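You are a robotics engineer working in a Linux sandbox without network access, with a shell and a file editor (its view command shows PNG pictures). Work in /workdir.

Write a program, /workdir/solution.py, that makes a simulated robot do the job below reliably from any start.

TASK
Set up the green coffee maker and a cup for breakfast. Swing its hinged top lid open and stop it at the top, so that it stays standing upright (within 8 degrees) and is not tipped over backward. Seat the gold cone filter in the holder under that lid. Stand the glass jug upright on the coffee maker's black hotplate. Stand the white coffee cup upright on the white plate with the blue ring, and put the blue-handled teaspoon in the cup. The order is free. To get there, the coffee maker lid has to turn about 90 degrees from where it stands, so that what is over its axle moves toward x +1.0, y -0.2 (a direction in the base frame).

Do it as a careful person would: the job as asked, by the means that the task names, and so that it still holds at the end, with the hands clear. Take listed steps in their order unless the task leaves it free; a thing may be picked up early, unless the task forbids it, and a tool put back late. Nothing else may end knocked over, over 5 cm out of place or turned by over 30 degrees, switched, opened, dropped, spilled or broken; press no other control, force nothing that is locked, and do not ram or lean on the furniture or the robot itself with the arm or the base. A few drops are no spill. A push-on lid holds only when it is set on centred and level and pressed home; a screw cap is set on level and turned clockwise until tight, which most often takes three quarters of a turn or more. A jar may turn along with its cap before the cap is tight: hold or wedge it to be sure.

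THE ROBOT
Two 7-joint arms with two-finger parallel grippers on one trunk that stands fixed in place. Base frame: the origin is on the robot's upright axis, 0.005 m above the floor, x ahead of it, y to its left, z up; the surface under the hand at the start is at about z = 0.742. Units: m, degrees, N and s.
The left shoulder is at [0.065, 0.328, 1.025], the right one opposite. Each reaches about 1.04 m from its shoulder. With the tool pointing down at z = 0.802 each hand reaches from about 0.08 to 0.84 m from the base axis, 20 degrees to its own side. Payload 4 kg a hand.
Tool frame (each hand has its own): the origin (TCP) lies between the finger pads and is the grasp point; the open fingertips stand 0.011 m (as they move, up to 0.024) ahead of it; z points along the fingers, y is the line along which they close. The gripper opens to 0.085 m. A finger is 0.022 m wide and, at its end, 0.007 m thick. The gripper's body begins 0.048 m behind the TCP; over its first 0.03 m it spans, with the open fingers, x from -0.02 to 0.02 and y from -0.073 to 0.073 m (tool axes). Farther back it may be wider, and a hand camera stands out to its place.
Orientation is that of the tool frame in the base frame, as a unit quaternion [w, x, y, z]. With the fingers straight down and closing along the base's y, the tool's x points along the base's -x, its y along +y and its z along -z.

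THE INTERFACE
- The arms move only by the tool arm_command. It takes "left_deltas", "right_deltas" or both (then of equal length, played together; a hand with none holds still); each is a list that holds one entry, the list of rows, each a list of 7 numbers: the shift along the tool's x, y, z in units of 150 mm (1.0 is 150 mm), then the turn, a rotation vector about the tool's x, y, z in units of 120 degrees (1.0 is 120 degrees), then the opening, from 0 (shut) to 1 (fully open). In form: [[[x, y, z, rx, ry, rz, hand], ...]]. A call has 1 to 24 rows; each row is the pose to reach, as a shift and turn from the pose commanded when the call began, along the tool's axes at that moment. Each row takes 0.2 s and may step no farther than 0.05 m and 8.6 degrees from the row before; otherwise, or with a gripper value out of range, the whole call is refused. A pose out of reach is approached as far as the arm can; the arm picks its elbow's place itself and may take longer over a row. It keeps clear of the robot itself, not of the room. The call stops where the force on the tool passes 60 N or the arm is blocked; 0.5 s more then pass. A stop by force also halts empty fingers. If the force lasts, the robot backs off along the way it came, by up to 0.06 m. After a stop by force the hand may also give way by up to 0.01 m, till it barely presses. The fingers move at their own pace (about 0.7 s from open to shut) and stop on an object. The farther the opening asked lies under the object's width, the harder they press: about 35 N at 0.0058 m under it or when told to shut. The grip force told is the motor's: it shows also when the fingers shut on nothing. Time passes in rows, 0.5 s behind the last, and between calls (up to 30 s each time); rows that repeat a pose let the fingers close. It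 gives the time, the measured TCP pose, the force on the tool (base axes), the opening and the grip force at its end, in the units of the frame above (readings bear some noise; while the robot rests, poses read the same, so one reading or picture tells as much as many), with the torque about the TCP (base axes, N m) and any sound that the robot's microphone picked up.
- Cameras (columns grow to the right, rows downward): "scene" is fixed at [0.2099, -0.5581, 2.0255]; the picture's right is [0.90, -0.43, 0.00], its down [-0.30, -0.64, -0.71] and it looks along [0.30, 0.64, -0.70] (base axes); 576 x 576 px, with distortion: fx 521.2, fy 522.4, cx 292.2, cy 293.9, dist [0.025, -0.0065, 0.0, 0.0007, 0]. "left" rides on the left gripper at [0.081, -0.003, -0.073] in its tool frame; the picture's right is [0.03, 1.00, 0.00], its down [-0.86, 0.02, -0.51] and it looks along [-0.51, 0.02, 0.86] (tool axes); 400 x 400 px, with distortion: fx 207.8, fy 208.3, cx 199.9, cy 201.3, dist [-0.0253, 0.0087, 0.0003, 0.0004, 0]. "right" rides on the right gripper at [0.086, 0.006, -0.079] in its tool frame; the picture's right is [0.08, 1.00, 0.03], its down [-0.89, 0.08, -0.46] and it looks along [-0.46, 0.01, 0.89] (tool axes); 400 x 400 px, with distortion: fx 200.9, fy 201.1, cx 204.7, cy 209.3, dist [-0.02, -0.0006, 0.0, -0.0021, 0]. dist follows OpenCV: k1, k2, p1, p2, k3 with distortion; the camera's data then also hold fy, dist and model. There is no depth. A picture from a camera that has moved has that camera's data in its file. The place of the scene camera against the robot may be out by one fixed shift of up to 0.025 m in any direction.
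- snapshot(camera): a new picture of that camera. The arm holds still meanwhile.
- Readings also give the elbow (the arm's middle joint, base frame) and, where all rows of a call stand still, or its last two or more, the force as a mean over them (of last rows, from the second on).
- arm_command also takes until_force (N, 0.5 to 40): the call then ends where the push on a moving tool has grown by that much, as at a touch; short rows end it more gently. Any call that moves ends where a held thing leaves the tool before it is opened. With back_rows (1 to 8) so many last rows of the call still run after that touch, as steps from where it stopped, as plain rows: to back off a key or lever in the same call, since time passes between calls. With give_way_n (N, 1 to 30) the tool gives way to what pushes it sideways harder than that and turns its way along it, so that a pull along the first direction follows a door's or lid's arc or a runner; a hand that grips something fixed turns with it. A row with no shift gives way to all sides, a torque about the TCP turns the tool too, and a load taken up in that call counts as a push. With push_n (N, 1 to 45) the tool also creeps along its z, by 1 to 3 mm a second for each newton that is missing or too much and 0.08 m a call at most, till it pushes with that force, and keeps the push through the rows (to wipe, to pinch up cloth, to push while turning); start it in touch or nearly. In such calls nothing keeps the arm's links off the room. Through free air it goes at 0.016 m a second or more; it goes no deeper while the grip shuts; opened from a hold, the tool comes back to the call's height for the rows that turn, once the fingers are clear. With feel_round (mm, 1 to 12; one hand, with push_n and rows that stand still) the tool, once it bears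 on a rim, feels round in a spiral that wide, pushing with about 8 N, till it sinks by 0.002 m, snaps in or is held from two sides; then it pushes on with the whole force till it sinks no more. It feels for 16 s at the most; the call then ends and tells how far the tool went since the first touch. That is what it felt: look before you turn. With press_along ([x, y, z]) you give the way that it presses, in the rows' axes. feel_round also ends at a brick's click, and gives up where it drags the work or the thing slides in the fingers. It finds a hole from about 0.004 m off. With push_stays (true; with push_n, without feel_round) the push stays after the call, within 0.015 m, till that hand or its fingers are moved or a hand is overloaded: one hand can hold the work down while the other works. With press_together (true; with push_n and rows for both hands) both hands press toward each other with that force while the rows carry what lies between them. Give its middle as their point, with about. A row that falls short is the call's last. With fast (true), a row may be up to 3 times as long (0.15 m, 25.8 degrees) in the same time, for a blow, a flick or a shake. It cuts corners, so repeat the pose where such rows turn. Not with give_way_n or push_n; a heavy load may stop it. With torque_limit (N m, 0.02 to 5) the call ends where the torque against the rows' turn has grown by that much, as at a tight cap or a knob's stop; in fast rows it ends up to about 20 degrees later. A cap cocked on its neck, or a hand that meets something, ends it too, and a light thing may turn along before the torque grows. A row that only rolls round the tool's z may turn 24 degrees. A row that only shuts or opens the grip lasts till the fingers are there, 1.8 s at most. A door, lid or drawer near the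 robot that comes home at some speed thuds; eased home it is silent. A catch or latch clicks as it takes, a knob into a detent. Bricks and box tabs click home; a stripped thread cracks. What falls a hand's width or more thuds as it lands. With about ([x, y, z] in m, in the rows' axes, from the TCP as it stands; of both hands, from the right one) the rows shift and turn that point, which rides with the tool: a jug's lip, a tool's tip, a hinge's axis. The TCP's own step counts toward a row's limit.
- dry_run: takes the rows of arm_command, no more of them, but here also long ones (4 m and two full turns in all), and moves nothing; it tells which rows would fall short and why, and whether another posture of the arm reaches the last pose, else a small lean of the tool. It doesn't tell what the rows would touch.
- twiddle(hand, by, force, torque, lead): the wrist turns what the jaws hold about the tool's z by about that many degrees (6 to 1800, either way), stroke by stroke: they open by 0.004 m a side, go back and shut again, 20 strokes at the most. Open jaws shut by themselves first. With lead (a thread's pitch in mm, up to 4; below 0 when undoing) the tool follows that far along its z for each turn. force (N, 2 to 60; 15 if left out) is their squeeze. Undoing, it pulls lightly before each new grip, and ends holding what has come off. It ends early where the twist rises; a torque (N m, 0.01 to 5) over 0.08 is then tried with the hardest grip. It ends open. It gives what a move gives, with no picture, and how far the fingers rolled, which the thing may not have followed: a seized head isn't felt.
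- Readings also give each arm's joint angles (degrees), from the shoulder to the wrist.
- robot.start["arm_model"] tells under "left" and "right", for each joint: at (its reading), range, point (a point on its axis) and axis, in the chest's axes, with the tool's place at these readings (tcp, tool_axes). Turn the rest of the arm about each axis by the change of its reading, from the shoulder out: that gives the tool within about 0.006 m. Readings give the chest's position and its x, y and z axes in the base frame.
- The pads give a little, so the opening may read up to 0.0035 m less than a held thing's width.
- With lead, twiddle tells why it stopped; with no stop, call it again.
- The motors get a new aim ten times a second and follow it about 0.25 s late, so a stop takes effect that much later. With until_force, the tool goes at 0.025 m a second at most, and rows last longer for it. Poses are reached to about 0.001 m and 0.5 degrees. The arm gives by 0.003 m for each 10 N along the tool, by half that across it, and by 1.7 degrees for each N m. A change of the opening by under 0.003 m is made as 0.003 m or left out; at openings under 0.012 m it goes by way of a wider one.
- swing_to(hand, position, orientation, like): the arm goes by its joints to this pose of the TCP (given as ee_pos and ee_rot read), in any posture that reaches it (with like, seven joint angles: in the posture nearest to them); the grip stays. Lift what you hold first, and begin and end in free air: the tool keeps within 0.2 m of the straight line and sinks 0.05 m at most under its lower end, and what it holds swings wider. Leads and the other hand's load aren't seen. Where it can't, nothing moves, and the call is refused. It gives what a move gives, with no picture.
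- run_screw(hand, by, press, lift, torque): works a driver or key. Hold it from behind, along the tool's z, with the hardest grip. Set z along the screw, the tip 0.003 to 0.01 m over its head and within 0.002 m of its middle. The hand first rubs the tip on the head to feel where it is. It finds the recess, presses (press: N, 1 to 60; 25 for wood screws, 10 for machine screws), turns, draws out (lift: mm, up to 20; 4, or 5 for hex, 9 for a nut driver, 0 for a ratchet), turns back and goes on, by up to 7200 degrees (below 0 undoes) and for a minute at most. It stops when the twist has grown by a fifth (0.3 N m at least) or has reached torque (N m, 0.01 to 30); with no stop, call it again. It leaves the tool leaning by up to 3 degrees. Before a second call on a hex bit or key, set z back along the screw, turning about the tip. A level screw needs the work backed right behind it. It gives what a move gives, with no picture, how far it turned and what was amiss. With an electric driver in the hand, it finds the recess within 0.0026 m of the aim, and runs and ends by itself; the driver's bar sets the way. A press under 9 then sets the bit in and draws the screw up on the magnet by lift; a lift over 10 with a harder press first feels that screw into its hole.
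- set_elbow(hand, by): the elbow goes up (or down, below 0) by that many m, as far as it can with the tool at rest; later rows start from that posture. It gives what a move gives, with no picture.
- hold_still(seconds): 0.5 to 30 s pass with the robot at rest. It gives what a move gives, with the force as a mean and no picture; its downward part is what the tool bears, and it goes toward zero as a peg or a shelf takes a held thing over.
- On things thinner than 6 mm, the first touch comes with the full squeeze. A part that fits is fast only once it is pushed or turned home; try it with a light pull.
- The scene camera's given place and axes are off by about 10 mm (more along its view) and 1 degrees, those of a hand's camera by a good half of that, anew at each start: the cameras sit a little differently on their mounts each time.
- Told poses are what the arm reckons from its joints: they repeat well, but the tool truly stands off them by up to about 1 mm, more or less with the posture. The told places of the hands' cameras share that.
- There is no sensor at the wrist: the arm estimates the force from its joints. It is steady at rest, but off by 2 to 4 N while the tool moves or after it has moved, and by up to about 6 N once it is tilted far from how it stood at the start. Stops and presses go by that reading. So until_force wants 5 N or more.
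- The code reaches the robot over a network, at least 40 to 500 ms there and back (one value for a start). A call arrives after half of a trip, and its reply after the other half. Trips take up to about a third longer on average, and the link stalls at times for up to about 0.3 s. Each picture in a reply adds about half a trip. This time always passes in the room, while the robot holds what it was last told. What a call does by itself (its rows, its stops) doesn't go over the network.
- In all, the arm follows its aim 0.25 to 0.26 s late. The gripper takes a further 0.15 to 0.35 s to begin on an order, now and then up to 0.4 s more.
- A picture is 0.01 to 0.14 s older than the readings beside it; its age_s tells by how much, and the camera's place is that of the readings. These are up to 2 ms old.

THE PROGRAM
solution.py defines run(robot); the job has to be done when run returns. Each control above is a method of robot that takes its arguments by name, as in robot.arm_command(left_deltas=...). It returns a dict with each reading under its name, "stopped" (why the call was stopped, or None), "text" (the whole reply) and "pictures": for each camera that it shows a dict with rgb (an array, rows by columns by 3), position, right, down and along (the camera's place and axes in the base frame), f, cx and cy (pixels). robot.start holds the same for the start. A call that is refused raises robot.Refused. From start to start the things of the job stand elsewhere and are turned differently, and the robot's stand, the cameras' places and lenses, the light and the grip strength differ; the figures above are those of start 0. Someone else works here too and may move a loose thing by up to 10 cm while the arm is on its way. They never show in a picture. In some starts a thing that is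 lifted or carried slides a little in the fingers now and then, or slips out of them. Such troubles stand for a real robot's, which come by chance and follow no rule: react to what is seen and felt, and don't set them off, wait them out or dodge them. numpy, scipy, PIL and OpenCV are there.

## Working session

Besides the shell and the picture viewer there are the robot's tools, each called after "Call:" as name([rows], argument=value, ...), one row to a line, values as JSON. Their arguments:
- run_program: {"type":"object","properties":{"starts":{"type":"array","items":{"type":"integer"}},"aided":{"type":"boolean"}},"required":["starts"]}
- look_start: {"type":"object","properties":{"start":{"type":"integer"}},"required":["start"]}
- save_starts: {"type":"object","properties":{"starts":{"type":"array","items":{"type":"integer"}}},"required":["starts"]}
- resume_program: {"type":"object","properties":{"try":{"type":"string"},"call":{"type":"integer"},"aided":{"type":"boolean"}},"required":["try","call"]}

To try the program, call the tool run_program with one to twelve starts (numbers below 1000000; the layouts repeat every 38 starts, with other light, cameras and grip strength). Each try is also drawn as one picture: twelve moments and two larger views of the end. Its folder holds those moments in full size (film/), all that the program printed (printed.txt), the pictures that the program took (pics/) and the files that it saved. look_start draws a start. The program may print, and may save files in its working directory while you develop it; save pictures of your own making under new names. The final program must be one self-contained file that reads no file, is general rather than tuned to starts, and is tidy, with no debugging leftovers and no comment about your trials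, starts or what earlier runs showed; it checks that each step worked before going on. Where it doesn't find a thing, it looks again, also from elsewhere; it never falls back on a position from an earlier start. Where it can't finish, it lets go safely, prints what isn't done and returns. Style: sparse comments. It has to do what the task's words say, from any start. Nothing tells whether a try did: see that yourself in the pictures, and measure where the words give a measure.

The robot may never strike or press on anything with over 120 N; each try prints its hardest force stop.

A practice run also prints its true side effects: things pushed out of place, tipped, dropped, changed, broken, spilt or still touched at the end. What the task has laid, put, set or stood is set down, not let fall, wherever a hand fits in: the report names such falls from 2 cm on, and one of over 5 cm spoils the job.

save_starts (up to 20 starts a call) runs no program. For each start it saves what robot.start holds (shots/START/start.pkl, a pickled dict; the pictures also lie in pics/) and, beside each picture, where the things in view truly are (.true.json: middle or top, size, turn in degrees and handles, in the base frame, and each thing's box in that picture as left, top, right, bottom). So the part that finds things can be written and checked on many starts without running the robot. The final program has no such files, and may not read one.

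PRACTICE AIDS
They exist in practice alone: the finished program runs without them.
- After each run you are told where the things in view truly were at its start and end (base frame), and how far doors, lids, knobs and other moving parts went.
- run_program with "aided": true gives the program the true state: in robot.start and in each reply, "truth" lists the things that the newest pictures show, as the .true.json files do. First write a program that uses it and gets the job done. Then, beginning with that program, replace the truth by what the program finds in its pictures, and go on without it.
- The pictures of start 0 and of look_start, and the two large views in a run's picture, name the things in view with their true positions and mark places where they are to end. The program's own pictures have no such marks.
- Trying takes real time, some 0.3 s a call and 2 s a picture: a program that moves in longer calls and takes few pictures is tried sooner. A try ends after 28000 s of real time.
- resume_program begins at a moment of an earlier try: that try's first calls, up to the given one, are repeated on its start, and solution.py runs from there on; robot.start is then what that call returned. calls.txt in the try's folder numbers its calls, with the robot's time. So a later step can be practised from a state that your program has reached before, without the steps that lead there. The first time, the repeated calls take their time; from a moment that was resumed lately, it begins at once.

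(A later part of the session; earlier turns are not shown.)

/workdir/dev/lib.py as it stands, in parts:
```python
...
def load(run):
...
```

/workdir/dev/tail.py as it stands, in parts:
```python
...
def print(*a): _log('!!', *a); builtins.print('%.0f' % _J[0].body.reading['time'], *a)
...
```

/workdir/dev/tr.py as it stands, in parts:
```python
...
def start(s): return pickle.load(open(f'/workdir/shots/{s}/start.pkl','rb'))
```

```bash
cd /workdir/dev && cat src/i_job*
```

```text
# ---------------------------------------------------------------- the job

class Job:
    REST = {"left": (np.array([0.30, 0.36, 1.25]), tool_frame(-35, 55)), "right": (np.array([0.33, -0.36, 1.25]), tool_frame(40, 55))}
    # Places to look from: hand, point in the maker's frame, azimuth and lean. The last shows the raised lid.
    VANTAGES = [("left", (-0.21, 0.16, 0.26), -80, 30), ("left", (-0.22, 0.19, 0.27), -50, 70),
                ("right", (-0.1, -0.32, 0.27), 75, 30), ("right", (-0.04, -0.25, 0.27), 10, 35),
                ("right", (-0.12, -0.3, 0.27), 25, 68), ("right", (-0.08, -0.2, 0.42), 38, 100)]
    AFTER = {"filter": "lid", "spoon": "cup"}

    def __init__(self, robot):
        self.body, self.scene = Body(robot), Scene()
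        self.things, self.planner = self.scene.things, Planner(self.body, self.scene)
        self.plan, self.trail = None, []

    def rest(self, hands=HANDS):
        for hand in hands:
            for _ in range(3):
                with contextlib.suppress(Failed):
                    if not differs(self.body.pose(hand), self.REST[hand], 0.02, 8) or self.planner.go(hand, self.REST[hand]):
                        break
                self.body.move(hand, [shifted(backed(self.body.pose(hand), 0.04), 0.04 * UP)], 0.01, until_force=8)

    def glance(self):
        return [self.body.view(camera) for camera in CAMERAS]

    def tour(self, vantages, stray=0.0):
        """Views from the vantages, or from near them, with the hands that are free."""
        views = []
        for hand, stops in itertools.groupby(vantages, lambda vantage: vantage[0]):
            if self.plan and self.plan.hand == hand:
                continue
            for _, point, azimuth, lean in stops:
                for spread in (stray, 0.02, 0.03, 0.04, 0.05):
                    off = self.planner.random.uniform(-spread, spread, 4)
                    if self.planner.go(hand, compose(self.things["maker"].pose, (point + off[:3], tool_frame(azimuth + 300 * off[3], lean)))):
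                        views.append(self.body.view(hand))
                        break
            self.rest([hand])
        return views

    def first_look(self):
        scene = self.scene
        views = [self.body.view(camera, self.body.robot.start) for camera in CAMERAS]
        self.rest()
        for lean in (0, -15, 15):
            for hand in HANDS * (lean != 0):
                self.planner.go(hand, compose(self.REST[hand], (np.zeros(3), turn([0, 1, 0], lean))))
            views += self.glance()
            scene.level = calibrate(views, scene.level)
            scene.update(views, ["maker"])
            if "maker" in self.things:
                break
        else:
            raise Failed("the coffee maker is not found")
        views += self.tour(self.VANTAGES[:-1])
        scene.level = calibrate(views, scene.level)
        self.things.clear()
        scene.update(views, ["maker"])
        self.require("maker")
        scene.update(views, ["bottle", "roll", *scene.LOOSE, "maker"])
        scene.update_lid(views)
        scene.safe_spots = [self.things[name].pose[0] for name in ("plate", "jug", "filter") if name in self.things]

    def look(self, needed):
        """Brings the scene up to date, looking from elsewhere too if a needed thing is not made out."""
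        scene, views = self.scene, self.glance()
        names = [name for name in ("maker", *scene.LOOSE) if not (self.trail and name == self.plan.name)]
        scene.update(views, names)
        for stray in (0.0, 0.05):
            if scene.unsure & set(needed):
                more = self.tour(self.VANTAGES, stray) + self.glance()
                scene.update(more, names)
                if "lid" in needed:
                    scene.update_lid(more)
        return views

    def require(self, *names):
        for name in self.scene.unsure.intersection(names):
            raise Stuck(f"the {name} is not made out")

    def open_lid(self):
        body, scene = self.body, self.scene
        if scene.lid_angle > 90:
            raise Stuck("it is tipped over backward")
        plan = self.planner.lift_lid()
        if plan is None:
            raise Stuck("no arm can follow it")
        body.grip(plan.hand, 0)
        self.approach(plan, plan.arc)
        scene.unsure.add("lid")
        if body.move(plan.hand, plan.arc[:1], 0.01, until_force=8) or body.move(plan.hand, plan.arc[1:], 0.012, until_force=20):
            raise Failed("the fingers meet too much resistance")
        scene.set_lid(plan.angle)
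        self.withdraw()
        scene.update_lid(self.tour(self.VANTAGES[-1:]) + [body.view("scene")])

    def approach(self, plan, poses):
        self.planner.travel(plan.hand, plan.posture)
        if not self.planner.can_follow(plan, poses):
            raise Failed("the arm has come in a posture that cannot go on")
        self.plan = plan

    def confirm(self, planned):
        """Looks whether everything is still where it was when the plan was made."""
        scene, name = self.scene, self.plan.name
        scene.update(self.glance(), ["maker", *scene.LOOSE])
        for other, pose in planned.items():
            if apart(self.things[other].pose[0], pose[0]) > 0.012:
                raise Failed(f"the {other} has been moved")
        thing = self.things[name]
        if self.plan.part == "wall":
            thing.pose = thing.pose[0], aligned(planned[name][1], thing.pose[1][:, 2])
        if name in scene.unsure or differs(thing.pose, planned[name], 0.012, 8):
            raise Failed("it is no longer as it was")

    def take(self, plan):
        """Reaches for the thing in stages, seeing each time that it is still there, and grips it."""
        body, name, hand = self.body, plan.name, plan.hand
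        planned = {other: thing.pose for other, thing in self.things.items()}
        body.grip(hand, plan.opening)
        self.approach(plan, [compose(planned[name], plan.grip), *tool_poses(plan.route, plan.grip)])
        for gap in (0.025, 0.0):
            self.confirm(planned)
            self.reach(hand, backed(compose(self.things[name].pose, plan.grip), gap), to_touch=name == "spoon" and gap == 0)
        self.confirm(planned)
        width = body.grip(hand, 0)
        if abs(width - plan.width) > 0.003 + 0.06 * plan.width:
            body.grip(hand, plan.opening)
            raise Failed(f"the fingers close to {width:.3f} m instead of {plan.width:.3f} m")
        self.trail = [body.pose(hand)]
        plan.grip = compose(inverse(self.things[name].pose), body.pose(hand))

    def reach(self, hand, pose, to_touch):
        """With to_touch, the fingers feel for the surface under a flat thing and then rise enough to close."""
        self.body.move(hand, [backed(pose, 0.004), shifted(pose, -0.006 * UP)] if to_touch else [pose], 0.005, until_force=7)
        if differs(self.body.pose(hand), pose, 0.008 if to_touch else 0.004, 4):
            raise Failed("the fingers meet something on the way")
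        if to_touch:
            self.body.move(hand, [shifted(self.body.pose(hand), 0.0025 * UP)])

    def lead(self, poses, step, **guard):
        """Takes the held thing through the poses; returns why it stopped short, or None."""
        body, plan = self.body, self.plan
        for pose in poses:
            stopped = body.move(plan.hand, [compose(pose, plan.grip)], step, **guard)
            self.trail.append(body.pose(plan.hand))
            self.things[plan.name].pose = compose(self.trail[-1], inverse(plan.grip))
            if body.width(plan.hand) < plan.width / 2 or "left the tool" in (stopped or ""):
                self.trail = []
                self.scene.drop(plan.name)
                body.grip(plan.hand, plan.opening)
                raise Failed("it has slipped out of the fingers")
            if stopped:
                return stopped
        return None

    def line_up(self, routes):
        """Looks how the thing sits in the fingers and where its goal is, till it is ready to land."""
        scene, plan = self.scene, self.plan
        for _ in range(4):
            views = self.look(plan.route.onto[:1])
            self.require(*plan.route.onto[:1])
            held = fit(plan.name, self.things[plan.name], scene.grounds(views, plan.name), sliding(plan.grip), (8, 6, 4, 3))
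            if held.support > scene.LIKELY and differs(held.pose, self.things[plan.name].pose, 0.005, 3):
                self.things[plan.name], plan.grip = held, compose(inverse(held.pose), self.body.pose(plan.hand))
            plan.route = self.planner.onward(plan, routes())
            ready = not differs(self.things[plan.name].pose, plan.route.landing[0], 0.02, 12)
            if self.lead(plan.route.landing[:1], 0.015):
                break
            if ready:
                return
        raise Failed("it cannot be lined up")

    def land(self):
        """Lowers the thing till it is felt to bear; tells whether it is then where it should be."""
        *near, end = self.plan.route.landing
        if self.lead(near[1:], 0.005, until_force=8):
            return False
        self.lead([end, shifted(end, -0.006 * UP)], 0.003, until_force=6)
        return not differs(self.things[self.plan.name].pose, end, 0.012, 8)

    def transfer(self, plan, routes):
        self.take(plan)
        if self.lead([*plan.route.way, plan.route.landing[0]], 0.02):
            raise Failed("something is in its way")
        for _ in range(3):
            self.line_up(routes)
            gate = len(self.trail)
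            if self.land():
                self.things[plan.name].pose = plan.route.landing[-1]
                self.trail = self.trail[-1:]
                return
            self.retrace(gate)
        raise Failed("it does not go into its place")

    def retrace(self, kept):
        while len(self.trail) > kept:
            self.trail.pop()
            self.body.move(self.plan.hand, self.trail[-1:], 0.01, until_force=7 if len(self.trail) == 1 else 20)

    def withdraw(self):
        """Puts back what has not been landed, lets go and backs off."""
        if self.trail:
            self.retrace(1)
            self.body.grip(self.plan.hand, self.plan.opening)
        if self.plan:
            self.body.move(self.plan.hand, [backed(self.body.pose(self.plan.hand), HOVER)], 0.015)
        self.plan, self.trail = None, []

    def slide(self, plan):
        """Presses on a flat thing and draws it over the worktop."""
        self.take(plan)
        self.trail, thing, pose = [], self.things[plan.name], self.body.pose(plan.hand)
        poses = [pose] * 5 + [shifted(pose, plan.route.landing[-1][0] - thing.pose[0])]
        self.body.move(plan.hand, poses, 0.008, push_n=8, press_along=(-UP @ pose[1]).tolist())
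        thing.pose = plan.route.landing[-1]

    def put(self, name):
        """Takes the thing to its place or, if no hand can from where it is, makes it handier."""
        if plan := self.planner.to_place(name):
            self.transfer(plan, lambda: WAYS[name][1](self.things))
        elif not (plan := self.planner.to_handier(name)):
            raise Stuck("no hand can take it from where it is")
        elif plan.width:
            self.transfer(plan, lambda: [plan.route])
        else:
            self.slide(plan)

    def attempt(self, name):
        """Tries one step; tells whether it is worth going on with this thing."""
        hopeful = True
        try:
            self.require(name, GOALS[name][0])
            self.open_lid() if name == "lid" else self.put(name)
        except (Failed, self.body.robot.Refused) as trouble:
            print(f"{name}: {trouble}")
            self.planner.failures[name] += 1
            hopeful = not isinstance(trouble, Stuck)
        self.withdraw()
        self.rest()
        self.look(["maker", "lid", *self.scene.LOOSE])
        return hopeful

    def is_due(self, name):
        return not self.scene.done(name) and (name not in self.AFTER or self.scene.done(self.AFTER[name]))

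    def work(self):
        self.first_look()
        for name in [*GOALS] * 3:
            for _ in range(5):
                if not (self.is_due(name) and self.attempt(name)):
                    break


def run(robot):
    job = Job(robot)
    for stage in (job.work, job.withdraw, job.rest):
        try:
            stage()
        except (Failed, robot.Refused) as trouble:
            print(f"Cannot go on: {trouble}")
    missing = [words for name, (_, words) in GOALS.items() if not job.scene.done(name)]
    print("Not done: " + "; ".join(missing) if missing else "All done.")
```

```bash
cd /workdir/dev && cat src/d_things* src/g_plans* src/h_scene* tail.py
```

```text
# ---------------------------------------------------------------- shapes of the things
# Each thing's frame has its origin under its middle (the maker's: under the hotplate) and z up.
# x points to the maker's back, to a handle, along the filter's bar, or to the spoon's bowl.
# Cup, plate and spoon are a set: their measures are multiplied by its size.

HOTPLATE_HEIGHT, HOLDER_SEAT, HOLDER_TOP = 0.03, 0.192, 0.305
HINGE = np.array([0.181, 0.0, 0.312])
JUG_GRIP = np.array([0.079, 0.0, 0.127])
FILTER_BAR = 0.104
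CUP_RADIUS, CUP_HEIGHT = 0.0335, 0.057
PLATE_FLOOR, PLATE_HEIGHT = 0.0095, 0.0215
SPOON_LENGTH = 0.138
RIMS = {"jug": (0.048, 0.134, 0), "filter": (0.057, 0.086, 12), "cup": (0.031, CUP_HEIGHT, 3)}  # radius, height, flare


def yaw_of(pose):
    return bearing(pose[1][:, 0])


def tilt_of(pose):
    return float(np.degrees(np.arccos(np.clip(pose[1][2, 2], -1, 1))))


def in_maker(maker, u, v, z):
    return maker.pose[0] + maker.pose[1] @ [u, v, z]


def lid_pose(maker, angle):
    return compose(maker.pose, (HINGE, turn([0, 1, 0], angle)))


def spoon_pose(cup, ahead, height, azimuth, slope):
    """The spoon sloping down toward the azimuth, its tip so far ahead of and above the cup's foot."""
    axes = turn(UP, azimuth) @ turn([0, 1, 0], slope)
    return cup.pose[0] + cup.size * (heading(azimuth) * ahead + UP * height - axes @ [SPOON_LENGTH / 2, 0, 0.004]), axes


def solids_of(name, thing):
    pose, size = thing.pose, thing.size
    if name == "maker":
        return {"base": box(pose, (-0.09, -0.08, 0), (0.185, 0.08, HOTPLATE_HEIGHT)),
                "column": box(pose, (0.066, -0.078, 0), (0.185, 0.078, HOLDER_TOP)),
                "holder": cone(pose, 0.189, 0.265, 0.061, 0.074),
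                "rim": ring(pose, 0.294, 0.071, 0.012),
                "wall": box(pose, (0.27, -2, -1), (1, 2, 2)),
                "hood": box(pose, (-0.24, 0.23, 0.68), (1, 1, 2)),
                "shelf": box(pose, (0.02, -2, 0.57), (1, -0.4, 2)),
                "tap": box(pose, (0.05, -0.85, 0), (1, -0.52, 0.17))}
    if name == "lid":
        return {"back": box(pose, (-0.2, -0.083, -0.007), (0.005, 0.083, 0.011)),
                "front": cone(compose(pose, (HINGE * [-1, 0, 0], np.eye(3))), -0.007, 0.011, 0.088, 0.088),
                "tab": box(pose, (-0.279, -0.027, -0.005), (-0.25, 0.027, 0.005))}
    if name == "jug":
        return {"wall": cone(pose, 0, 0.137, 0.066, 0.051), "handle": box(pose, (0.05, -0.011, 0.04), (0.112, 0.011, 0.14))}
    if name == "filter":
        return {"wall": joined(cone(pose, 0, 0.065, 0.028, 0.054), ring(pose, 0.079, 0.054, 0.01)),
                "handle": box(pose, (-0.06, -0.004, 0.08), (0.06, 0.004, 0.108))}
    if name == "cup":
        r = CUP_RADIUS * size
        return {"wall": cone(pose, 0, CUP_HEIGHT * size, r, r), "handle": box(pose, (r, -0.004, 0.3 * r), (1.95 * r, 0.004, 1.6 * r))}
    if name == "plate":
        return {"floor": cone(pose, 0, PLATE_FLOOR * size, 0.08 * size, 0.08 * size),
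                "slope": ring(pose, 0.008 * size, 0.072 * size, 0.008), "rim": ring(pose, 0.014 * size, 0.085 * size, 0.0075)}
    if name == "spoon":
        half = SPOON_LENGTH * size / 2
        return {"handle": box(pose, (-half, -0.014, 0), (half, 0.014, 0.009))}
    return {"body": cone(pose, 0, 0.215, 0.052, 0.052) if name == "roll" else cone(pose, 0, 0.192, 0.037, 0.037)}


def balls_of(name, thing):
    """Balls that cover a carried thing, in its frame."""
    rings, extra = {
        "jug": ([(0.05, 0.012, 0.012), (0.042, 0.045, 0.02), (0.036, 0.085, 0.02), (0.04, 0.125, 0.012)],
                [(0.099, 0, 0.05, 0.013), (0.095, 0, 0.11, 0.015)]),
        "filter": ([(0.02, 0.008, 0.008), (0.028, 0.042, 0.016), (0.054, 0.082, 0.009)], []),
        "cup": ([(0.013, 0.01, 0.01), (0.023, 0.03, 0.012), (0.023, 0.047, 0.012)], [(0.05, 0, 0.033, 0.016)]),
        "spoon": ([], [(x, 0, 0.004, 0.01) for x in np.linspace(-0.062, 0.058, 7)]),
    }[name]
    return thing.size * np.array([(*(heading(a)[:2] * r), z, ball) for r, z, ball in rings for a in range(0, 360, 30)] + extra)


# ---------------------------------------------------------------- grips and routes
# A grip is the tool's pose in the thing's frame. A route lists the thing's poses on the way and in landing.

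def pinch(cost, point, axes, width, opening, depth, part="handle"):
    """The grip whose fingertips, shut to that width, end so deep past the point."""
    return Thing(cost=cost, pose=(point + axes[:, 2] * (depth - fingertip(width)), axes), width=width, opening=opening, part=part)


def angle_between(a, b):
    return np.linalg.norm(rotvec(a.T @ b))


def jug_grips(jug):
    return [pinch(abs(lean - 68) / 15, JUG_GRIP, tool_frame(180, lean), 0.022, 0.05, 0.018) for lean in (68, 60, 76)]


def jug_routes(things):
    """Low over the worktop where it is free, up to the hotplate, then in under the holder with the handle outward."""
    maker, (p, R) = things["maker"], things["jug"].pose
    low, high = 0.012, HOTPLATE_HEIGHT + 0.011
    routes = []
    for handle, side in itertools.product(range(105, 256, 15), (135, 155, 180)):
        end = maker.pose[1] @ turn(UP, handle)

        def out(distance, z):
            return in_maker(maker, *heading(side)[:2] * distance, z), end

        cost = abs(handle - 150) / 60 + abs(side - 150) / 60 + angle_between(R, end) / 2
        ways = [(p + UP * low, R), out(0.2, low), out(0.2, high)], [(at(p, maker.pose[0][2] + high), R)]
        routes += [Thing(cost=cost + k, way=way, landing=[out(0.145, high), out(0, high), out(0, HOTPLATE_HEIGHT)], onto=["maker"])
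                   for k, way in enumerate(ways)]
    return routes


def filter_grips(cone_filter):
    return [pinch(abs(lean - 52) / 15, UP * FILTER_BAR, tool_frame(azimuth, lean), 0.0065, 0.04, 0.015)
            for azimuth in (0, 180) for lean in (52, 60, 44, 66)]


def filter_routes(things):
    """Up beside the maker, over the holder and down into it."""
    maker, (p, R) = things["maker"], things["filter"].pose
    over = in_maker(maker, 0, 0, HOLDER_TOP + 0.022)
    beside = over + min(0.165, apart(p, over)) * heading(bearing(p - over))
    routes = []
    for yaw, swing in itertools.product(range(0, 360, 15), (0, -15, 15)):
        end = turn(UP, yaw)
        high = end @ turn([0, 1, 0], swing)
        routes.append(Thing(cost=abs(swing) / 8 + angle_between(R, end) / 2, way=[(p + UP * 0.13, R), (beside, high)], onto=["maker"],
                            landing=[(over, high), (over - UP * 0.09, end), (in_maker(maker, 0, 0, HOLDER_SEAT), end)]))
    return routes


def rim_grips(name, thing):
    """Grips with one finger inside a vessel."""
    radius, height, flare = RIMS[name]
    grips = []
    for azimuth, lean, roll, side in itertools.product(range(0, 360, 20), (5, 25, 45, 60), (0, 180), (-1, 1)):
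        axes = tool_frame(azimuth, lean, roll)
        outward = side * axes[:, 1]
        if lean < 1200 * radius + 10:
            point, axes = thing.size * (UP * height + radius * outward), turn(np.cross(UP, outward), flare) @ axes
            grips.append(pinch(5 + abs(lean - 15) / 20, point, axes, 0.0055, 0.028, 0.015, "wall"))
    return grips


def waist_grips(cup, leans):
    """Grips round the cup, the first lean being the best."""
    r = CUP_RADIUS * cup.size
    return [pinch(abs(lean - leans[0]) / 30 + roll / 180, UP * 1.2 * r, tool_frame(azimuth, lean, roll), 2 * r, FULL_OPEN, 0.012, "wall")
            for azimuth, lean, roll in itertools.product(range(0, 360, 15), leans, (0, 180))]


def cup_grips(cup):
    return waist_grips(cup, (25, 8, 40, 55)) + rim_grips("cup", cup)


def cup_routes(things):
    maker, plate, (p, R) = things["maker"], things["plate"], things["cup"].pose
    goal = plate.pose[0] + UP * PLATE_FLOOR * plate.size
    z = plate.pose[0][2] + PLATE_HEIGHT * plate.size + 0.016
    routes = []
    for angle, detour in itertools.product(range(-120, 121, 30), (0, 0.05, 0.1)):
        middle = (p + goal) / 2
        middle = middle + detour * heading(bearing(middle - maker.pose[0]))
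        end = turn(UP, yaw_of((p, R)) + angle)
        routes.append(Thing(cost=abs(angle) / 120 + detour * 5, way=[(at(p, z), R), (at(middle, z), turn(UP, angle / 2) @ R)],
                            landing=[(at(goal, z), end), (goal, end)], onto=["plate"]))
    return routes


def spoon_grips(spoon):
    grips = []
    for along, lean, roll in itertools.product((-0.28, -0.2, -0.36), (20, 10, 30, 0, -12, 42, -24), (0, 180)):
        tip = np.array([along * SPOON_LENGTH * spoon.size + 0.007 * np.sign(lean), 0, 0.011 * np.sin(np.radians(abs(lean))) + 0.001])
        grips.append(pinch(abs(along + 0.26) * 8 + abs(lean - 18) / 15, tip, tool_frame(0, lean, roll), 0.0115 * spoon.size, 0.026, 0))
    return grips


def pressing_grips(spoon):
    """The lower edge of the shut fingertips set on the spoon's handle."""
    grips = []
    for along, azimuth, lean in itertools.product((-0.22, -0.1, -0.35), range(0, 360, 20), (45, 30, 60)):
        axes, edge = tool_frame(azimuth, lean), spoon.size * np.array([along * SPOON_LENGTH, 0, 0.006])
        grips.append(pinch(abs(along + 0.22) * 8 + abs(lean - 45) / 15, edge + 0.011 * axes[:, 0], axes, 0, 0, 0))
    return grips


def spoon_routes(things):
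    """Bowl first and steeply down into the cup, then over till the handle is near the rim."""
    cup, (p, R) = things["cup"], things["spoon"].pose
    routes = []
    for azimuth, detour in itertools.product(range(0, 360, 15), (0, 0.07)):
        middle = at((p + cup.pose[0]) / 2, cup.pose[0][2] + CUP_HEIGHT * cup.size + 0.045)
        middle = middle + detour * heading(bearing(middle - things["maker"].pose[0]))
        angle = wrap(azimuth - yaw_of((p, R)))
        landing = [spoon_pose(cup, ahead, height, azimuth, slope)
                   for ahead, height, slope in ((0, CUP_HEIGHT + 0.018, 65), (0.007, 0.023, 65), (0.01, 0.009, 55))]
        routes.append(Thing(cost=abs(angle) / 120 + detour * 5, landing=landing, onto=["cup", "plate"],
                            way=[(p + UP * 0.03, R), (middle, turn(UP, angle / 2) @ R @ turn([0, 1, 0], 20))]))
    return routes


def turning_grips(name, thing):
    """Grips with which the wrist can turn a thing round or stand it up."""
    if name == "jug":
        return [pinch(abs(lean - 15) / 60, JUG_GRIP + [-0.004, 0, 0.002], tool_frame(180, lean, roll), 0.022, 0.05, 0.014)
                for lean in (0, 15, 30, 45) for roll in (0, 180)]
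    if name == "filter":
        return [pinch(abs(lean) / 60 + abs(side) / 15, UP * FILTER_BAR, turn([1, 0, 0], side) @ tool_frame(180, lean, roll), 0.0065, 0.03, 0.014)
                for lean, side, roll in itertools.product(range(-60, 61, 20), (0, -15, 15), (0, 180))]
    return waist_grips(thing, (25, 8, 40, 55, 70, 90)) if name == "cup" else spoon_grips(thing)


def is_tipped(name, thing):
    return name != "spoon" and tilt_of(thing.pose) > 20


def middle_of(thing):
    return thing.pose[0] + 0.04 * thing.pose[1][:, 2]


def aligned(R, axis):
    """The axes brought by the shortest turn to have their z along the given axis."""
    return turn(np.cross(R[:, 2], axis) + [1e-9, 0, 0], np.degrees(np.arccos(np.clip(R[:, 2] @ axis, -1, 1)))) @ R


def righted_yaw(pose):
    return bearing(aligned(pose[1], UP)[:, 0])


def standing_goals(name, thing, places):
    own = righted_yaw(thing.pose)
    return [(place, turn(UP, yaw)) for yaws in (HANDY_YAWS[name], (own, own + 60, own - 60)) for place in places for yaw in yaws]


def lying_goals(thing, places):
    """Still on its side, but with its mouth toward the robot."""
    (p, R), middle = thing.pose, middle_of(thing)
    turns = [turn(UP, azimuth - bearing(R[:, 2])) for azimuth in (-120, -160, 160, 120)]
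    return [(at(place, middle[2]) + change @ (p - middle), change @ R) for place in places for change in turns]


def turning_routes(thing, goal):
    (p, R), (place, end) = thing.pose, goal
    lift = UP * (0.012 + tilt_of(thing.pose) / 4000)
    short = wrap(righted_yaw(goal) - righted_yaw(thing.pose))
    routes = []
    for angle in (short, short - np.copysign(360, short)):
        if abs(angle) < 230:
            way = [(p + (place - p) * t + lift, turn(UP, angle * (t - 1)) @ end) for t in (1 / 3, 2 / 3)]
            routes.append(Thing(cost=abs(angle) / 180, way=[(p + lift, R), *way], landing=[shifted(goal, UP * 0.012), goal], onto=[]))
    return routes


HANDY_YAWS = {"jug": (115, 145), "filter": (120, 60), "cup": (0, 120), "spoon": (20, 90)}
WAYS = {"jug": (jug_grips, jug_routes), "filter": (filter_grips, filter_routes),
        "cup": (cup_grips, cup_routes), "spoon": (spoon_grips, spoon_routes)}


def lid_push(maker, angles, azimuth, leans):
    """Poses of the shut fingers with the upper edge of their tips under the lid's tab."""
    poses = []
    for angle in angles:
        R = maker.pose[1] @ tool_frame(azimuth, np.interp(angle, [0, 90], leans))
        touch = compose(lid_pose(maker, angle), (np.array([-0.269, 0, -0.004]), np.eye(3)))[0]
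        poses.append((touch - R @ [0.011, 0.006 * np.clip(azimuth / 5, -1, 1), fingertip(0)], R))
    return poses


# ---------------------------------------------------------------- what is known of the scene

class Scene:
    SURE, LIKELY = 0.55, 0.35
    LOOSE = ("plate", "jug", "filter", "cup", "spoon")
    TIPPED = {"jug": (34, 96), "filter": (70,), "cup": (62, 86)}

    def __init__(self):
        self.things, self.unsure, self.safe_spots = {}, {"maker", "lid", *self.LOOSE}, []
        self.level, self.lid_angle = 0.9, 0.0  # a kitchen worktop's usual height, until it is measured

    def grounds(self, views, name):
        others = {other: thing for other, thing in self.things.items() if other != name}
        return [backdrop(view, others) for view in views if view.camera.tint is not None]

    def searched(self, name, grounds, tilts=()):
        grid, allowed = level_grid((0.2, 0.95), (-0.42, 0.5), self.level, STEP), 1
        if name != "maker":
            u, v, _ = np.moveaxis((grid - self.things["maker"].pose[0]) @ self.things["maker"].pose[1], -1, 0)
            allowed = (np.abs(u + 0.04) < 0.3) & (np.abs(v + 0.06) < 0.35)
        size = self.things["plate"].size if name in ("plate", "cup", "spoon") and "plate" in self.things else 1.0
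        return search(name, size, grounds, grid, allowed, tilts)

    def homes(self, name):
        """The poses that the thing can have where it belongs."""
        maker, upright = self.things["maker"], turn(UP, yaw_of(self.things[name].pose))
        if name in ("jug", "filter"):
            return [(in_maker(maker, 0, 0, HOTPLATE_HEIGHT if name == "jug" else HOLDER_SEAT), upright)]
        if name == "cup" and "plate" in self.things:
            middle = self.things["plate"].pose[0] + UP * PLATE_FLOOR * self.things["plate"].size
            return [(middle + off, upright) for off in (0, *circle(0.018, 0, 6), *circle(0.035, 0, 12))]
        if name == "spoon" and "cup" in self.things:
            return [spoon_pose(self.things["cup"], 0.015, 0.007, azimuth, 48) for azimuth in range(0, 360, 15)]
        return []

    def fits(self, name, grounds):
        """Fits where the thing was, where it belongs, and anywhere on the worktop: upright, propped up or tipped."""
        known = self.things.get(name)
        if known:
            kept = fit(name, known, grounds, freedoms_at(known.pose))
            turned = fit(name, spun(name, kept, grounds), grounds, freedoms_at(known.pose)) if name in ROUND else kept
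            yield turned if turned.support > kept.support + 0.04 else kept
            homes = [fit(name, Thing(pose=pose, size=known.size), grounds, freedoms_at(pose), (6, 3)) for pose in self.homes(name)]
            yield from sorted(homes, key=lambda thing: -thing.support)[:1]
        found = self.searched(name, grounds)
        yield found
        if name in WAYS:
            yield fit(name, found, grounds, FREE, (6, 5, 4, 3))
        if name in self.TIPPED:
            yield self.searched(name, grounds, self.TIPPED[name])

    def update(self, views, names):
        for name in names:
            known, best = self.things.get(name), None
            for found in self.fits(name, self.grounds(views, name)):
                if best is None or found.support > max(best.support + 0.1, 0.45):
                    best = found
                if best.support > self.SURE:
                    break
            vars(self).setdefault("last", {})[name] = best  # DEV
            if best.support < self.LIKELY:
                self.unsure |= {name} - {"roll", "bottle"}
                continue
            self.unsure.discard(name)
            if name != "maker" or known is None or len(views) > 5 or differs(best.pose, known.pose, 0.008, 4):
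                self.things[name] = best
        if "maker" in self.things:
            self.set_lid(self.lid_angle)

    def drop(self, name):
        thing = self.things[name]
        thing.pose = at(thing.pose[0], self.level), turn(UP, yaw_of(thing.pose))
        self.unsure.add(name)

    def set_lid(self, angle):
        self.lid_angle = angle
        self.things["lid"] = Thing(pose=lid_pose(self.things["maker"], angle), size=1.0)

    def update_lid(self, views):
        maker, grounds = self.things["maker"], self.grounds(views, "lid")
        fits = [fit("lid", Thing(pose=lid_pose(maker, angle), size=1.0), grounds, HINGED, (6, 3)) for angle in range(0, 101, 5)]
        best = max(fits, key=lambda lid: lid.support)
        self.last["lid"] = best  # DEV
        self.unsure.add("lid")
        if best.support > self.LIKELY:
            self.unsure.discard("lid")
            self.set_lid(float(np.degrees(rotvec(maker.pose[1].T @ best.pose[1])[1])))

    def done(self, name):
        if self.unsure & {name, GOALS[name][0]}:
            return False
        if name == "lid":
            return abs(self.lid_angle - 90) < 5
        pose, base = self.things[name].pose, self.things[GOALS[name][0]]
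        if name == "spoon":
            bowl = pose[0] + 0.35 * SPOON_LENGTH * base.size * pose[1][:, 0]
            return apart(bowl, base.pose[0]) < 0.022 and bowl[2] - base.pose[0][2] < 0.04 and tilt_of(base.pose) < 8
        home = self.homes(name)[0][0]
        return apart(pose[0], home) < (0.025 if name == "cup" else 0.012) and abs(pose[0][2] - home[2]) < 0.005 and tilt_of(pose) < 6


def freedoms_at(pose):
    return LEVEL if tilt_of(pose) < 0.1 else FREE


GOALS = {"jug": ("maker", "the jug is to stand on the hotplate"), "lid": ("maker", "the lid is to stand upright"),
         "filter": ("maker", "the filter is to sit in its holder"), "cup": ("plate", "the cup is to stand on the plate"),
         "spoon": ("cup", "the spoon is to be in the cup")}


# ---- development logging
import pickle, builtins, time, traceback
_LOG = open('log.txt', 'w'); _SHOTS = []; _TRUTH = {}; _J = []
_NM = {'jug': 'coffee jug', 'filter': 'coffee filter', 'cup': 'coffee cup', 'spoon': 'teaspoon', 'plate': 'side plate'}
def _log(*a): builtins.print('%6.1f' % (_J[0].body.reading['time'] if _J else 0), *a, file=_LOG, flush=True)
def print(*a): _log('!!', *a); builtins.print('%.0f' % _J[0].body.reading['time'], *a)
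def _wrap(cls, name, after):
    old = getattr(cls, name)
    def new(s, *a, **k):
        T = time.process_time(); r = old(s, *a, **k); after(s, r, time.process_time() - T, *a, **k); return r
    setattr(cls, name, new)
_view = Body.view
def _newview(s, camera, reply=None):
    reply = reply or s.robot.snapshot(camera=camera); v = _view(s, camera, reply)
    for t in reply.get('truth') or []:
        o = _TRUTH.get(t['name']); j = _J[0]
        if o and t['name'] in _NM.values() and (np.linalg.norm(np.subtract(o['centre'], t['centre'])) > .003 or abs(o['tilt'] - t['tilt']) > 1): _log('   TRUE', t['name'], t['centre'], t['yaw'], t['tilt'], t['foot_top_z'][0])
        _TRUTH[t['name']] = t
    v.number = len(_SHOTS)
    _SHOTS.append(dict(vars(v), rgb=v.rgb.astype(np.uint8), cam=camera, truth=dict(_TRUTH), tag='%.0f' % s.reading['time'], hands={h: (s.pose(h), s.width(h)) for h in HANDS}))
    return v
Body.view = _newview
def _err(n, t):
    if n == 'maker' and 'coffee maker hotplate' in _TRUTH: return '%.0f' % (1000 * np.linalg.norm(t.pose[0] + UP * .03 - _TRUTH['coffee maker hotplate']['top']))
    if _NM.get(n) not in _TRUTH: return ''
    c = {'jug': (.0245, 0, .07), 'filter': (0, 0, .054), 'cup': (.0145, 0, .0285), 'spoon': (0, 0, .004), 'plate': (0, 0, .011)}[n]
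    return '%.0f' % (1000 * np.linalg.norm(t.pose[0] + t.size * t.pose[1] @ c - _TRUTH[_NM[n]]['centre']))
def _upd(s, r, T, views, names):
    _SHOTS[views[-1].number]['things'] = {k: Thing(**vars(t)) for k, t in s.things.items()}; _SHOTS[views[-1].number]['level'] = s.level
    _log('see', '%d-%d' % (views[0].number, views[-1].number), ' '.join('%s%s %.2f e%s%s' % (n[:3], '?' * (n in s.unsure), s.last[n].support, _err(n, s.things[n]), ' t%.0f' % tilt_of(s.things[n].pose) if tilt_of(s.things[n].pose) > .1 else '') if n in s.things else n + ' NONE %.2f' % s.last[n].support for n in names), '%.1fs' % T)
_wrap(Scene, 'update', _upd)
_wrap(Scene, 'update_lid', lambda s, r, T, v: _log('lid', round(s.lid_angle, 1), 'sup %.2f' % s.last['lid'].support, 'true', _TRUTH.get('coffee maker lid', {}).get('now'), '%.1fs' % T))
_wrap(Planner, 'carry', lambda s, r, T, n, *a: _log('plan', n, r and (r.hand, round(r.route.cost, 1), np.degrees(r.posture).round().tolist()), '%.1fs' % T))
def _snd(b): return [v for k, v in b.reading.items() if ('sound' in k or 'heard' in k) and v] or ''
_wrap(Body, 'move', lambda b, r, T, h, poses, *a, **k: _log(' move', h[0], np.round(b.pose(h)[0], 4).tolist(), 'off %.1f' % (1000 * np.linalg.norm(b.pose(h)[0] - poses[-1][0])), 'F', b.reading[h + '_ft_force'], 'w', b.width(h), k.get('until_force', ''), (r or '')[:90].split('):')[-1][:40], _snd(b)))
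_wrap(Body, 'grip', lambda b, r, T, h, o: _log(' grip', h[0], o, r, _snd(b)))
_wrap(Body, 'swing', lambda b, r, T, h, g: (not r or np.abs(b.joints(h) - g).max() > .3) and _log(' swing', h[0], r, np.degrees(b.joints(h) - g).round(), b.reading['stopped']))
_wrap(Job, '__init__', lambda s, *a: _J.append(s))
_fit = fit
def fit(name, thing, grounds, freedoms, reaches=(4, 3, 2)):
    r = _fit(name, thing, grounds, freedoms, reaches)
    if reaches[0] == 8: _log('held', name, 'sup %.2f' % r.support, 'mm %.1f deg %.1f' % (1000 * np.linalg.norm(r.pose[0] - thing.pose[0]), np.degrees(angle_between(r.pose[1], thing.pose[1]))), 'e', _err(name, thing), '>', _err(name, r))
    return r
_run = run
_SW = []
class _Spy:
    def __init__(s, r): s._r = r
    def __getattr__(s, k): return getattr(s._r, k)
    def swing_to(s, **k):
        before = _J[0].body.reading; keep = lambda r: {a: b for a, b in r.items() if a not in ('pictures', 'truth', 'arm_model')}
        try: r = s._r.swing_to(**k)
        except Exception as e: _SW.append((keep(before), k, str(e))); raise
        _SW.append((keep(before), k, keep(r))); return r
def run(robot):
    try: _run(_Spy(robot))
    finally: pickle.dump(_SHOTS, open('shots.pkl', 'wb')); pickle.dump(_SW, open('swings.pkl', 'wb'))
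```

```bash
cd /workdir && ls runs/017_start69 && awk '{t=$1+0} t>=270 && t<=400' runs/017_start69/log.txt | cut -c1-220 | grep -v ' see ' | head -80
```

```text
calls.txt
film
film.png
log.txt
pics
printed.txt
shots.pkl
solution.py
swings.pkl
 270.4  move l [0.6099, 0.1468, 1.2011] off 0.6 F [-0.1, -0.4, 1.0] w 0.0061 6  
 271.7  move l [0.6102, 0.1462, 1.2009] off 5.4 F [0.4, -0.3, 1.4] w 0.0061 6  the force on the tool changed by as muc 
 273.8  grip l 0.04 0.0401 
 275.6  move l [0.5663, 0.1581, 1.2476] off 0.4 F [0.8, -0.9, 2.1] w 0.0401   
 289.5  swing l True [ 58. -86. 182.   1.  94. 178. -72.] None
 289.5    TRUE coffee filter [0.6, 0.19, 1.144] 178.0 0 1.09
 289.5    TRUE coffee jug [0.531, 0.473, 0.918] 172.0 93 0.819
 327.7 lid 100.5 sup 0.71 true 99.7 0.9s
 368.6 lid 100.4 sup 0.71 true 99.7 0.8s
 368.6 plan cup ('left', 0.0, [19.0, 37.0, -29.0, 73.0, 28.0, 51.0, -26.0]) 0.3s
 375.0  grip l 0.085 0.0851 
 383.6 !! cup: the jug has been moved
 386.7  move l [0.5888, -0.0238, 1.0586] off 0.6 F [2.1, -0.8, -0.5] w 0.0851   
 393.1 plan cup ('left', 0.0, [18.0, 36.0, -23.0, 73.0, 13.0, 49.0, 1.0]) 0.3s
 396.4  grip l 0.085 0.0851 
```

```bash
cd /workdir && python - <<'E'
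import pickle, numpy as np, glob
np.set_printoptions(linewidth=200,suppress=True,precision=3)
for run in sorted(glob.glob('runs/017*')):
    S=pickle.load(open(run+'/swings.pkl','rb'))
    print(run,len(S))
    for b,k,a in S:
        h=k['hand']; q0=np.array(b[h+'_joint angles']); like=np.array(k['like'])
        if isinstance(a,str):
            print(' REF',round(b['time']),h,q0.round(),like.round(),np.round(b[h+'_ee_pos'],3),np.round(k['position'],3),a[:400]); continue
        q=np.array(a[h+'_joint angles']); d=np.abs(q-like).max()
        if d>12: print(' dev',round(b['time']),'dur %.1f'%(a['time']-b['time']),h,q0.round(),like.round(),q.round(), a['text'][:200].replace('\n',' | ') if d>40 else '')
E
```

```text
runs/017_start53 73
 dev 43 dur 2.4 right [ 48. -42.  20. 122.  29.  35. -11.] [ 70. -61.  27. 106.  27.  73.   3.] [ 56. -54.  34. 106.  12.  67.  20.] 
 dev 115 dur 4.2 left [ 55. -35.  10.  95.  22.  83. -55.] [ 71. -63.  18. 108.  32.  77. -10.] [ 50. -56.  27. 109.  13.  68.  14.] 
runs/017_start61 37
runs/017_start69 240
 REF 142 right [ 45. -20.  19. 119. -10. -11.  36.] [ 44.   8. -17. 113. -35. -55.  45.] [ 0.511 -0.152  1.378] [0.478 0.105 1.359] it found no way there; nothing moved
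 dev 280 dur 9.9 left [ -76.   47. -136.   95. -136.  -77.  157.] [-102.   64. -162.  108. -142.  -80.  166.] [-44. -22.  20. 109. -48.  98.  94.] time: 289.5 | left_ee_pos: [0.2996, 0.3599, 1.25] | left_ee_rot: [0.138, 0.846, -0.267, 0.441] | left_ft_force: [1.7, 0.5, -0.1] | left_moment: [-0.3, -0.03, 0.18] | left_grip_width: 0.0401 | left_gripper_force: 
 REF 601 right [ 47. -25.  18.  98.  -7.  27.  35.] [ 42.   3.   1.  89. -24. -14.  47.] [ 0.454 -0.13   1.442] [0.559 0.071 1.487] it found no way there; nothing moved
 dev 728 dur 3.4 right [105. -30.  81. 120.  -4.   1.  36.] [130. -53.  77. 114.   6. -20.  45.] [126. -40.  88. 114.  39. -26.   3.] time: 731.4 | left_ee_pos: [0.2998, 0.3599, 1.25] | left_ee_rot: [0.138, 0.845, -0.267, 0.442] | left_ft_force: [1.0, -0.3, 0.9] | left_moment: [0.17, -0.05, 0.27] | left_grip_width: 0.05 | left_gripper_force: 0.
 dev 735 dur 3.1 right [ 99. -50.  57. 110.  33.  24.   3.] [ 72. -61.  26. 106.  29.  74.   1.] [ 56. -54.  34. 106.  12.  67.  20.] 
 dev 768 dur 3.3 right [ 92. -22.  65. 122.  25.   1.  -4.] [129. -45.  92. 107.  41. -23.   6.] [134. -28. 114. 107.  56. -40. -24.] 
runs/017_start71 104
runs/017_start74 90
 dev 53 dur 3.7 right [ 40. -44.   3. 122.  41.  38. -31.] [ 75. -63.  24. 106.  32.  76.  -3.] [ 56. -54.  34. 106.  12.  67.  20.] 
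 REF 174 right [ 52. -31.  14. 109.  -7.  20.  28.] [ 47.  -7.  -5. 111. -29. -28.  39.] [ 0.395 -0.097  1.407] [0.443 0.066 1.425] it found no way there; nothing moved
 dev 596 dur 3.9 right [ 63. -39.  19.  97.  27.  70. -35.] [ 76. -63.  23. 106.  33.  77.  -5.] [ 56. -54.  34. 106.  12.  67.  20.] 
```

```bash
cd /workdir && python - <<'E'
import pickle, numpy as np, glob
np.set_printoptions(linewidth=200,suppress=True,precision=3)
D=[]
for run in sorted(glob.glob('runs/017*')):
    S=pickle.load(open(run+'/swings.pkl','rb'))
    for b,k,a in S:
        if isinstance(a,str): continue
        h=k['hand']; q0=np.array(b[h+'_joint angles']); like=np.array(k['like']); q=np.array(a[h+'_joint angles'])
        D.append((np.abs(q-like).max(), np.abs(q0-like).max(), a['time']-b['time']))
D=np.array(D); print(np.percentile(D[:,0],[10,25,50,75,90,95,99])); print(np.percentile(D[:,2],[10,50,90]))
st=pickle.load(open(sorted(glob.glob('shots/*/start.pkl'))[0],'rb'))
print(st['arm_model']['left']['range'], st['arm_model']['right']['range'])
S=pickle.load(open('runs/017_start69/swings.pkl','rb'))
for b,k,a in S:
    if 195<b['time']<300 and not isinstance(a,str):
        h=k['hand']; print(round(b['time']),h,np.round(b[h+'_joint angles']),np.round(k['like']),np.round(a[h+'_joint angles']))
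print([ (k,v) for k,v in S[5][2].items() if k not in('text',)][-6:]); print(S[5][2]['text'][-400:])
E
grep -H ' swing ' runs/*/log.txt | cut -c1-150
```

```text
[ 0.34   0.606  1.283  2.604  4.391  5.576 21.722]
[2.3 2.9 3.6]
[[-175.0, 175.0], [-126.0, 126.0], [-175.0, 175.0], [2.0, 145.0], [-175.0, 175.0], [-117.0, 117.0], [-175.0, 175.0]] [[-175.0, 175.0], [-126.0, 126.0], [-175.0, 175.0], [2.0, 145.0], [-175.0, 175.0], [-117.0, 117.0], [-175.0, 175.0]]
197 left [ 26.  17. -45. 126. -75. -65.  72.] [  41.   30.  -61.   99. -109.  -83.   66.] [  42.   28.  -58.   99. -110.  -81.   66.]
219 left [  39.   21.  -62.   79. -117.  -92.   88.] [ 33.   6. -38.  86. -93. -51.  80.] [ 32.   6. -39.  86. -93. -52.  80.]
222 left [ 32.   6. -39.  86. -93. -52.  80.] [ 28.  -9. -13.  94. -69. -11.  72.] [ 29.  -9. -12.  94. -70. -11.  73.]
225 left [ 29.  -9. -12.  94. -70. -11.  73.] [ 22. -25.  12. 101. -46.  30.  65.] [ 23. -25.  12. 102. -45.  30.  64.]
228 left [ 23. -25.  12. 102. -45.  30.  64.] [ 16. -40.  36. 109. -22.  71.  57.] [ 16. -40.  36. 109. -21.  71.  56.]
233 left [ 16. -40.  36. 109. -21.  71.  56.] [ 22. -19.   8. 106. -51.  26.  64.] [ 24. -19.   8. 106. -50.  26.  64.]
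237 left [ 24. -19.   8. 106. -50.  26.  64.] [ 29.   2. -21. 104. -81. -19.  72.] [ 29.   2. -20. 104. -81. -18.  72.]
240 left [ 29.   2. -20. 104. -81. -18.  72.] [  35.   24.  -50.  101. -111.  -63.   80.] [  35.   24.  -49.  101. -111.  -63.   80.]
276 left [ -49.   15.  -90.   84. -144.  -56.  150.] [ -55.   26. -107.   82. -138.  -68.  154.] [ -54.   28. -109.   82. -135.  -70.  152.]
277 left [ -54.   28. -109.   82. -135.  -70.  152.] [ -78.   46. -135.   95. -139.  -75.  159.] [ -76.   47. -136.   95. -136.  -77.  157.]
280 left [ -76.   47. -136.   95. -136.  -77.  157.] [-102.   64. -162.  108. -142.  -80.  166.] [-44. -22.  20. 109. -48.  98.  94.]
290 left [-44. -22.  20. 109. -48.  98.  94.] [-29.  -2.  -2.  96. -30.  92. 100.] [-28.  -2.  -1.  96. -30.  92. 100.]
293 left [-28.  -2.  -1.  96. -30.  92. 100.] [-45.  -6.  22. 128. -61.  93. 126.] [-46.  -6.  21. 128. -61.  93. 126.]
296 left [-46.  -6.  21. 128. -61.  93. 126.] [-46. -21.  19. 109. -48.  99.  94.] [-44. -22.  21. 109. -48.  98.  94.]
298 right [-142.   41. -134.  104.  -12.   68.   52.] [-103.   38. -110.   91.   -7.   73.   53.] [-103.   38. -110.   90.   -7.   73.   53.]
[('right_grip_width', 0.0851), ('right_gripper_force', 0.0), ('right_joint angles', [37.0, -43.1, 41.2, 106.3, -10.4, 66.9, 46.8]), ('right_elbow', [-0.1631, -0.507, 1.3349]), ('chest position', [-0.0001, 0.0001, 1.0247]), ('chest axes', [[1.0, -0.0001, 0.0], [0.0001, 1.0, 0.0], [0.0, 0.0, 1.0]])]
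33, -0.3603, 1.2501]
right_ee_rot: [-0.158, 0.834, 0.306, 0.431]
right_ft_force: [0.0, 2.7, -0.2]
right_moment: [-0.26, 0.17, -0.01]
right_grip_width: 0.0851
right_gripper_force: 0.0
right_joint angles: [37.0, -43.1, 41.2, 106.3, -10.4, 66.9, 46.8]
right_elbow: [-0.1631, -0.507, 1.3349]
chest position: [-0.0001, 0.0001, 1.0247]
chest axes: [[1.0, -0.0001, 0.0], [0.0001, 1.0, 0.0], [0.0, 0.0, 1.0]]
runs/012_start10/log.txt:  44.2  swing r True [-13.   6.   7.   0. -15.  -6.  17.] None
runs/013_start10/log.txt: 262.2  swing l True [-21.   7.  10.   0. -19. -10.  24.] None
runs/013_start12/log.txt:  46.4  swing r True [-18.   8.   9.   0. -19.  -8.  22.] None
runs/013_start12/log.txt: 228.2  swing l True [-21.   7.  10.   0. -19. -10.  25.] None
runs/013_start13/log.txt:  47.1  swing r True [-15.   7.   8.   0. -16.  -7.  19.] None
runs/013_start20/log.txt: 198.9  swing l True [-21.   7.  10.   0. -19. -10.  24.] None
runs/013_start20/log.txt: 285.9  swing l True [-21.   7.  11.   0. -20. -10.  25.] None
runs/013_start27/log.txt: 345.8  swing l True [ -37.   12.   18.    1.  146.  150. -136.] None
runs/014_start66/log.txt: 359.8  swing l True [ -8.  11.  13.   0. -14. -10.  19.] None
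runs/015_start15/log.txt:  42.7  swing r True [-14.   7.   8.   0. -16.  -6.  19.] None
runs/015_start17/log.txt:1173.0  swing r True [ -9.  21.  13.   0.  40.  -9. -56.] None
runs/015_start17/log.txt:1181.3  swing r True [-20.   9.  11.   0. -21. -10.  25.] None
runs/015_start22/log.txt: 516.1  swing l True [-31.   7.  17.   1. -23. -22.  32.] None
runs/015_start23/log.txt: 379.2  swing l True [-21.   7.  10.   0. -19. -10.  24.] None
runs/015_start26/log.txt: 384.2  swing r True [  6. -79. 139.   0. -93.  34. 113.] None
runs/016_start29/log.txt:  52.5  swing r True [-14.   7.   7.   0. -15.  -6.  18.] None
runs/016_start36/log.txt:  52.4  swing r True [-18.   8.  10.   0. -19.  -9.  23.] None
runs/017_start53/log.txt:  45.6  swing r True [-14.   6.   7.   0. -15.  -6.  17.] None
runs/017_start53/log.txt: 119.4  swing l True [-20.   7.  10.   0. -19. -10.  24.] None
runs/017_start69/log.txt: 289.5  swing l True [ 58. -86. 182.   1.  94. 178. -72.] None
runs/017_start69/log.txt: 731.4  swing r True [ -3.  13.  11.  -0.  32.  -6. -43.] None
runs/017_start69/log.txt: 738.1  swing r True [-15.   7.   8.   0. -16.  -7.  19.] None
runs/017_start69/log.txt: 771.1  swing r True [  5.  16.  23.  -0.  15. -17. -30.] None
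runs/017_start74/log.txt:  56.9  swing r True [-19.   8.  10.   0. -20.  -9.  23.] None
runs/017_start74/log.txt: 599.8  swing r True [-20.   9.  11.   0. -21. -10.  25.] None
```

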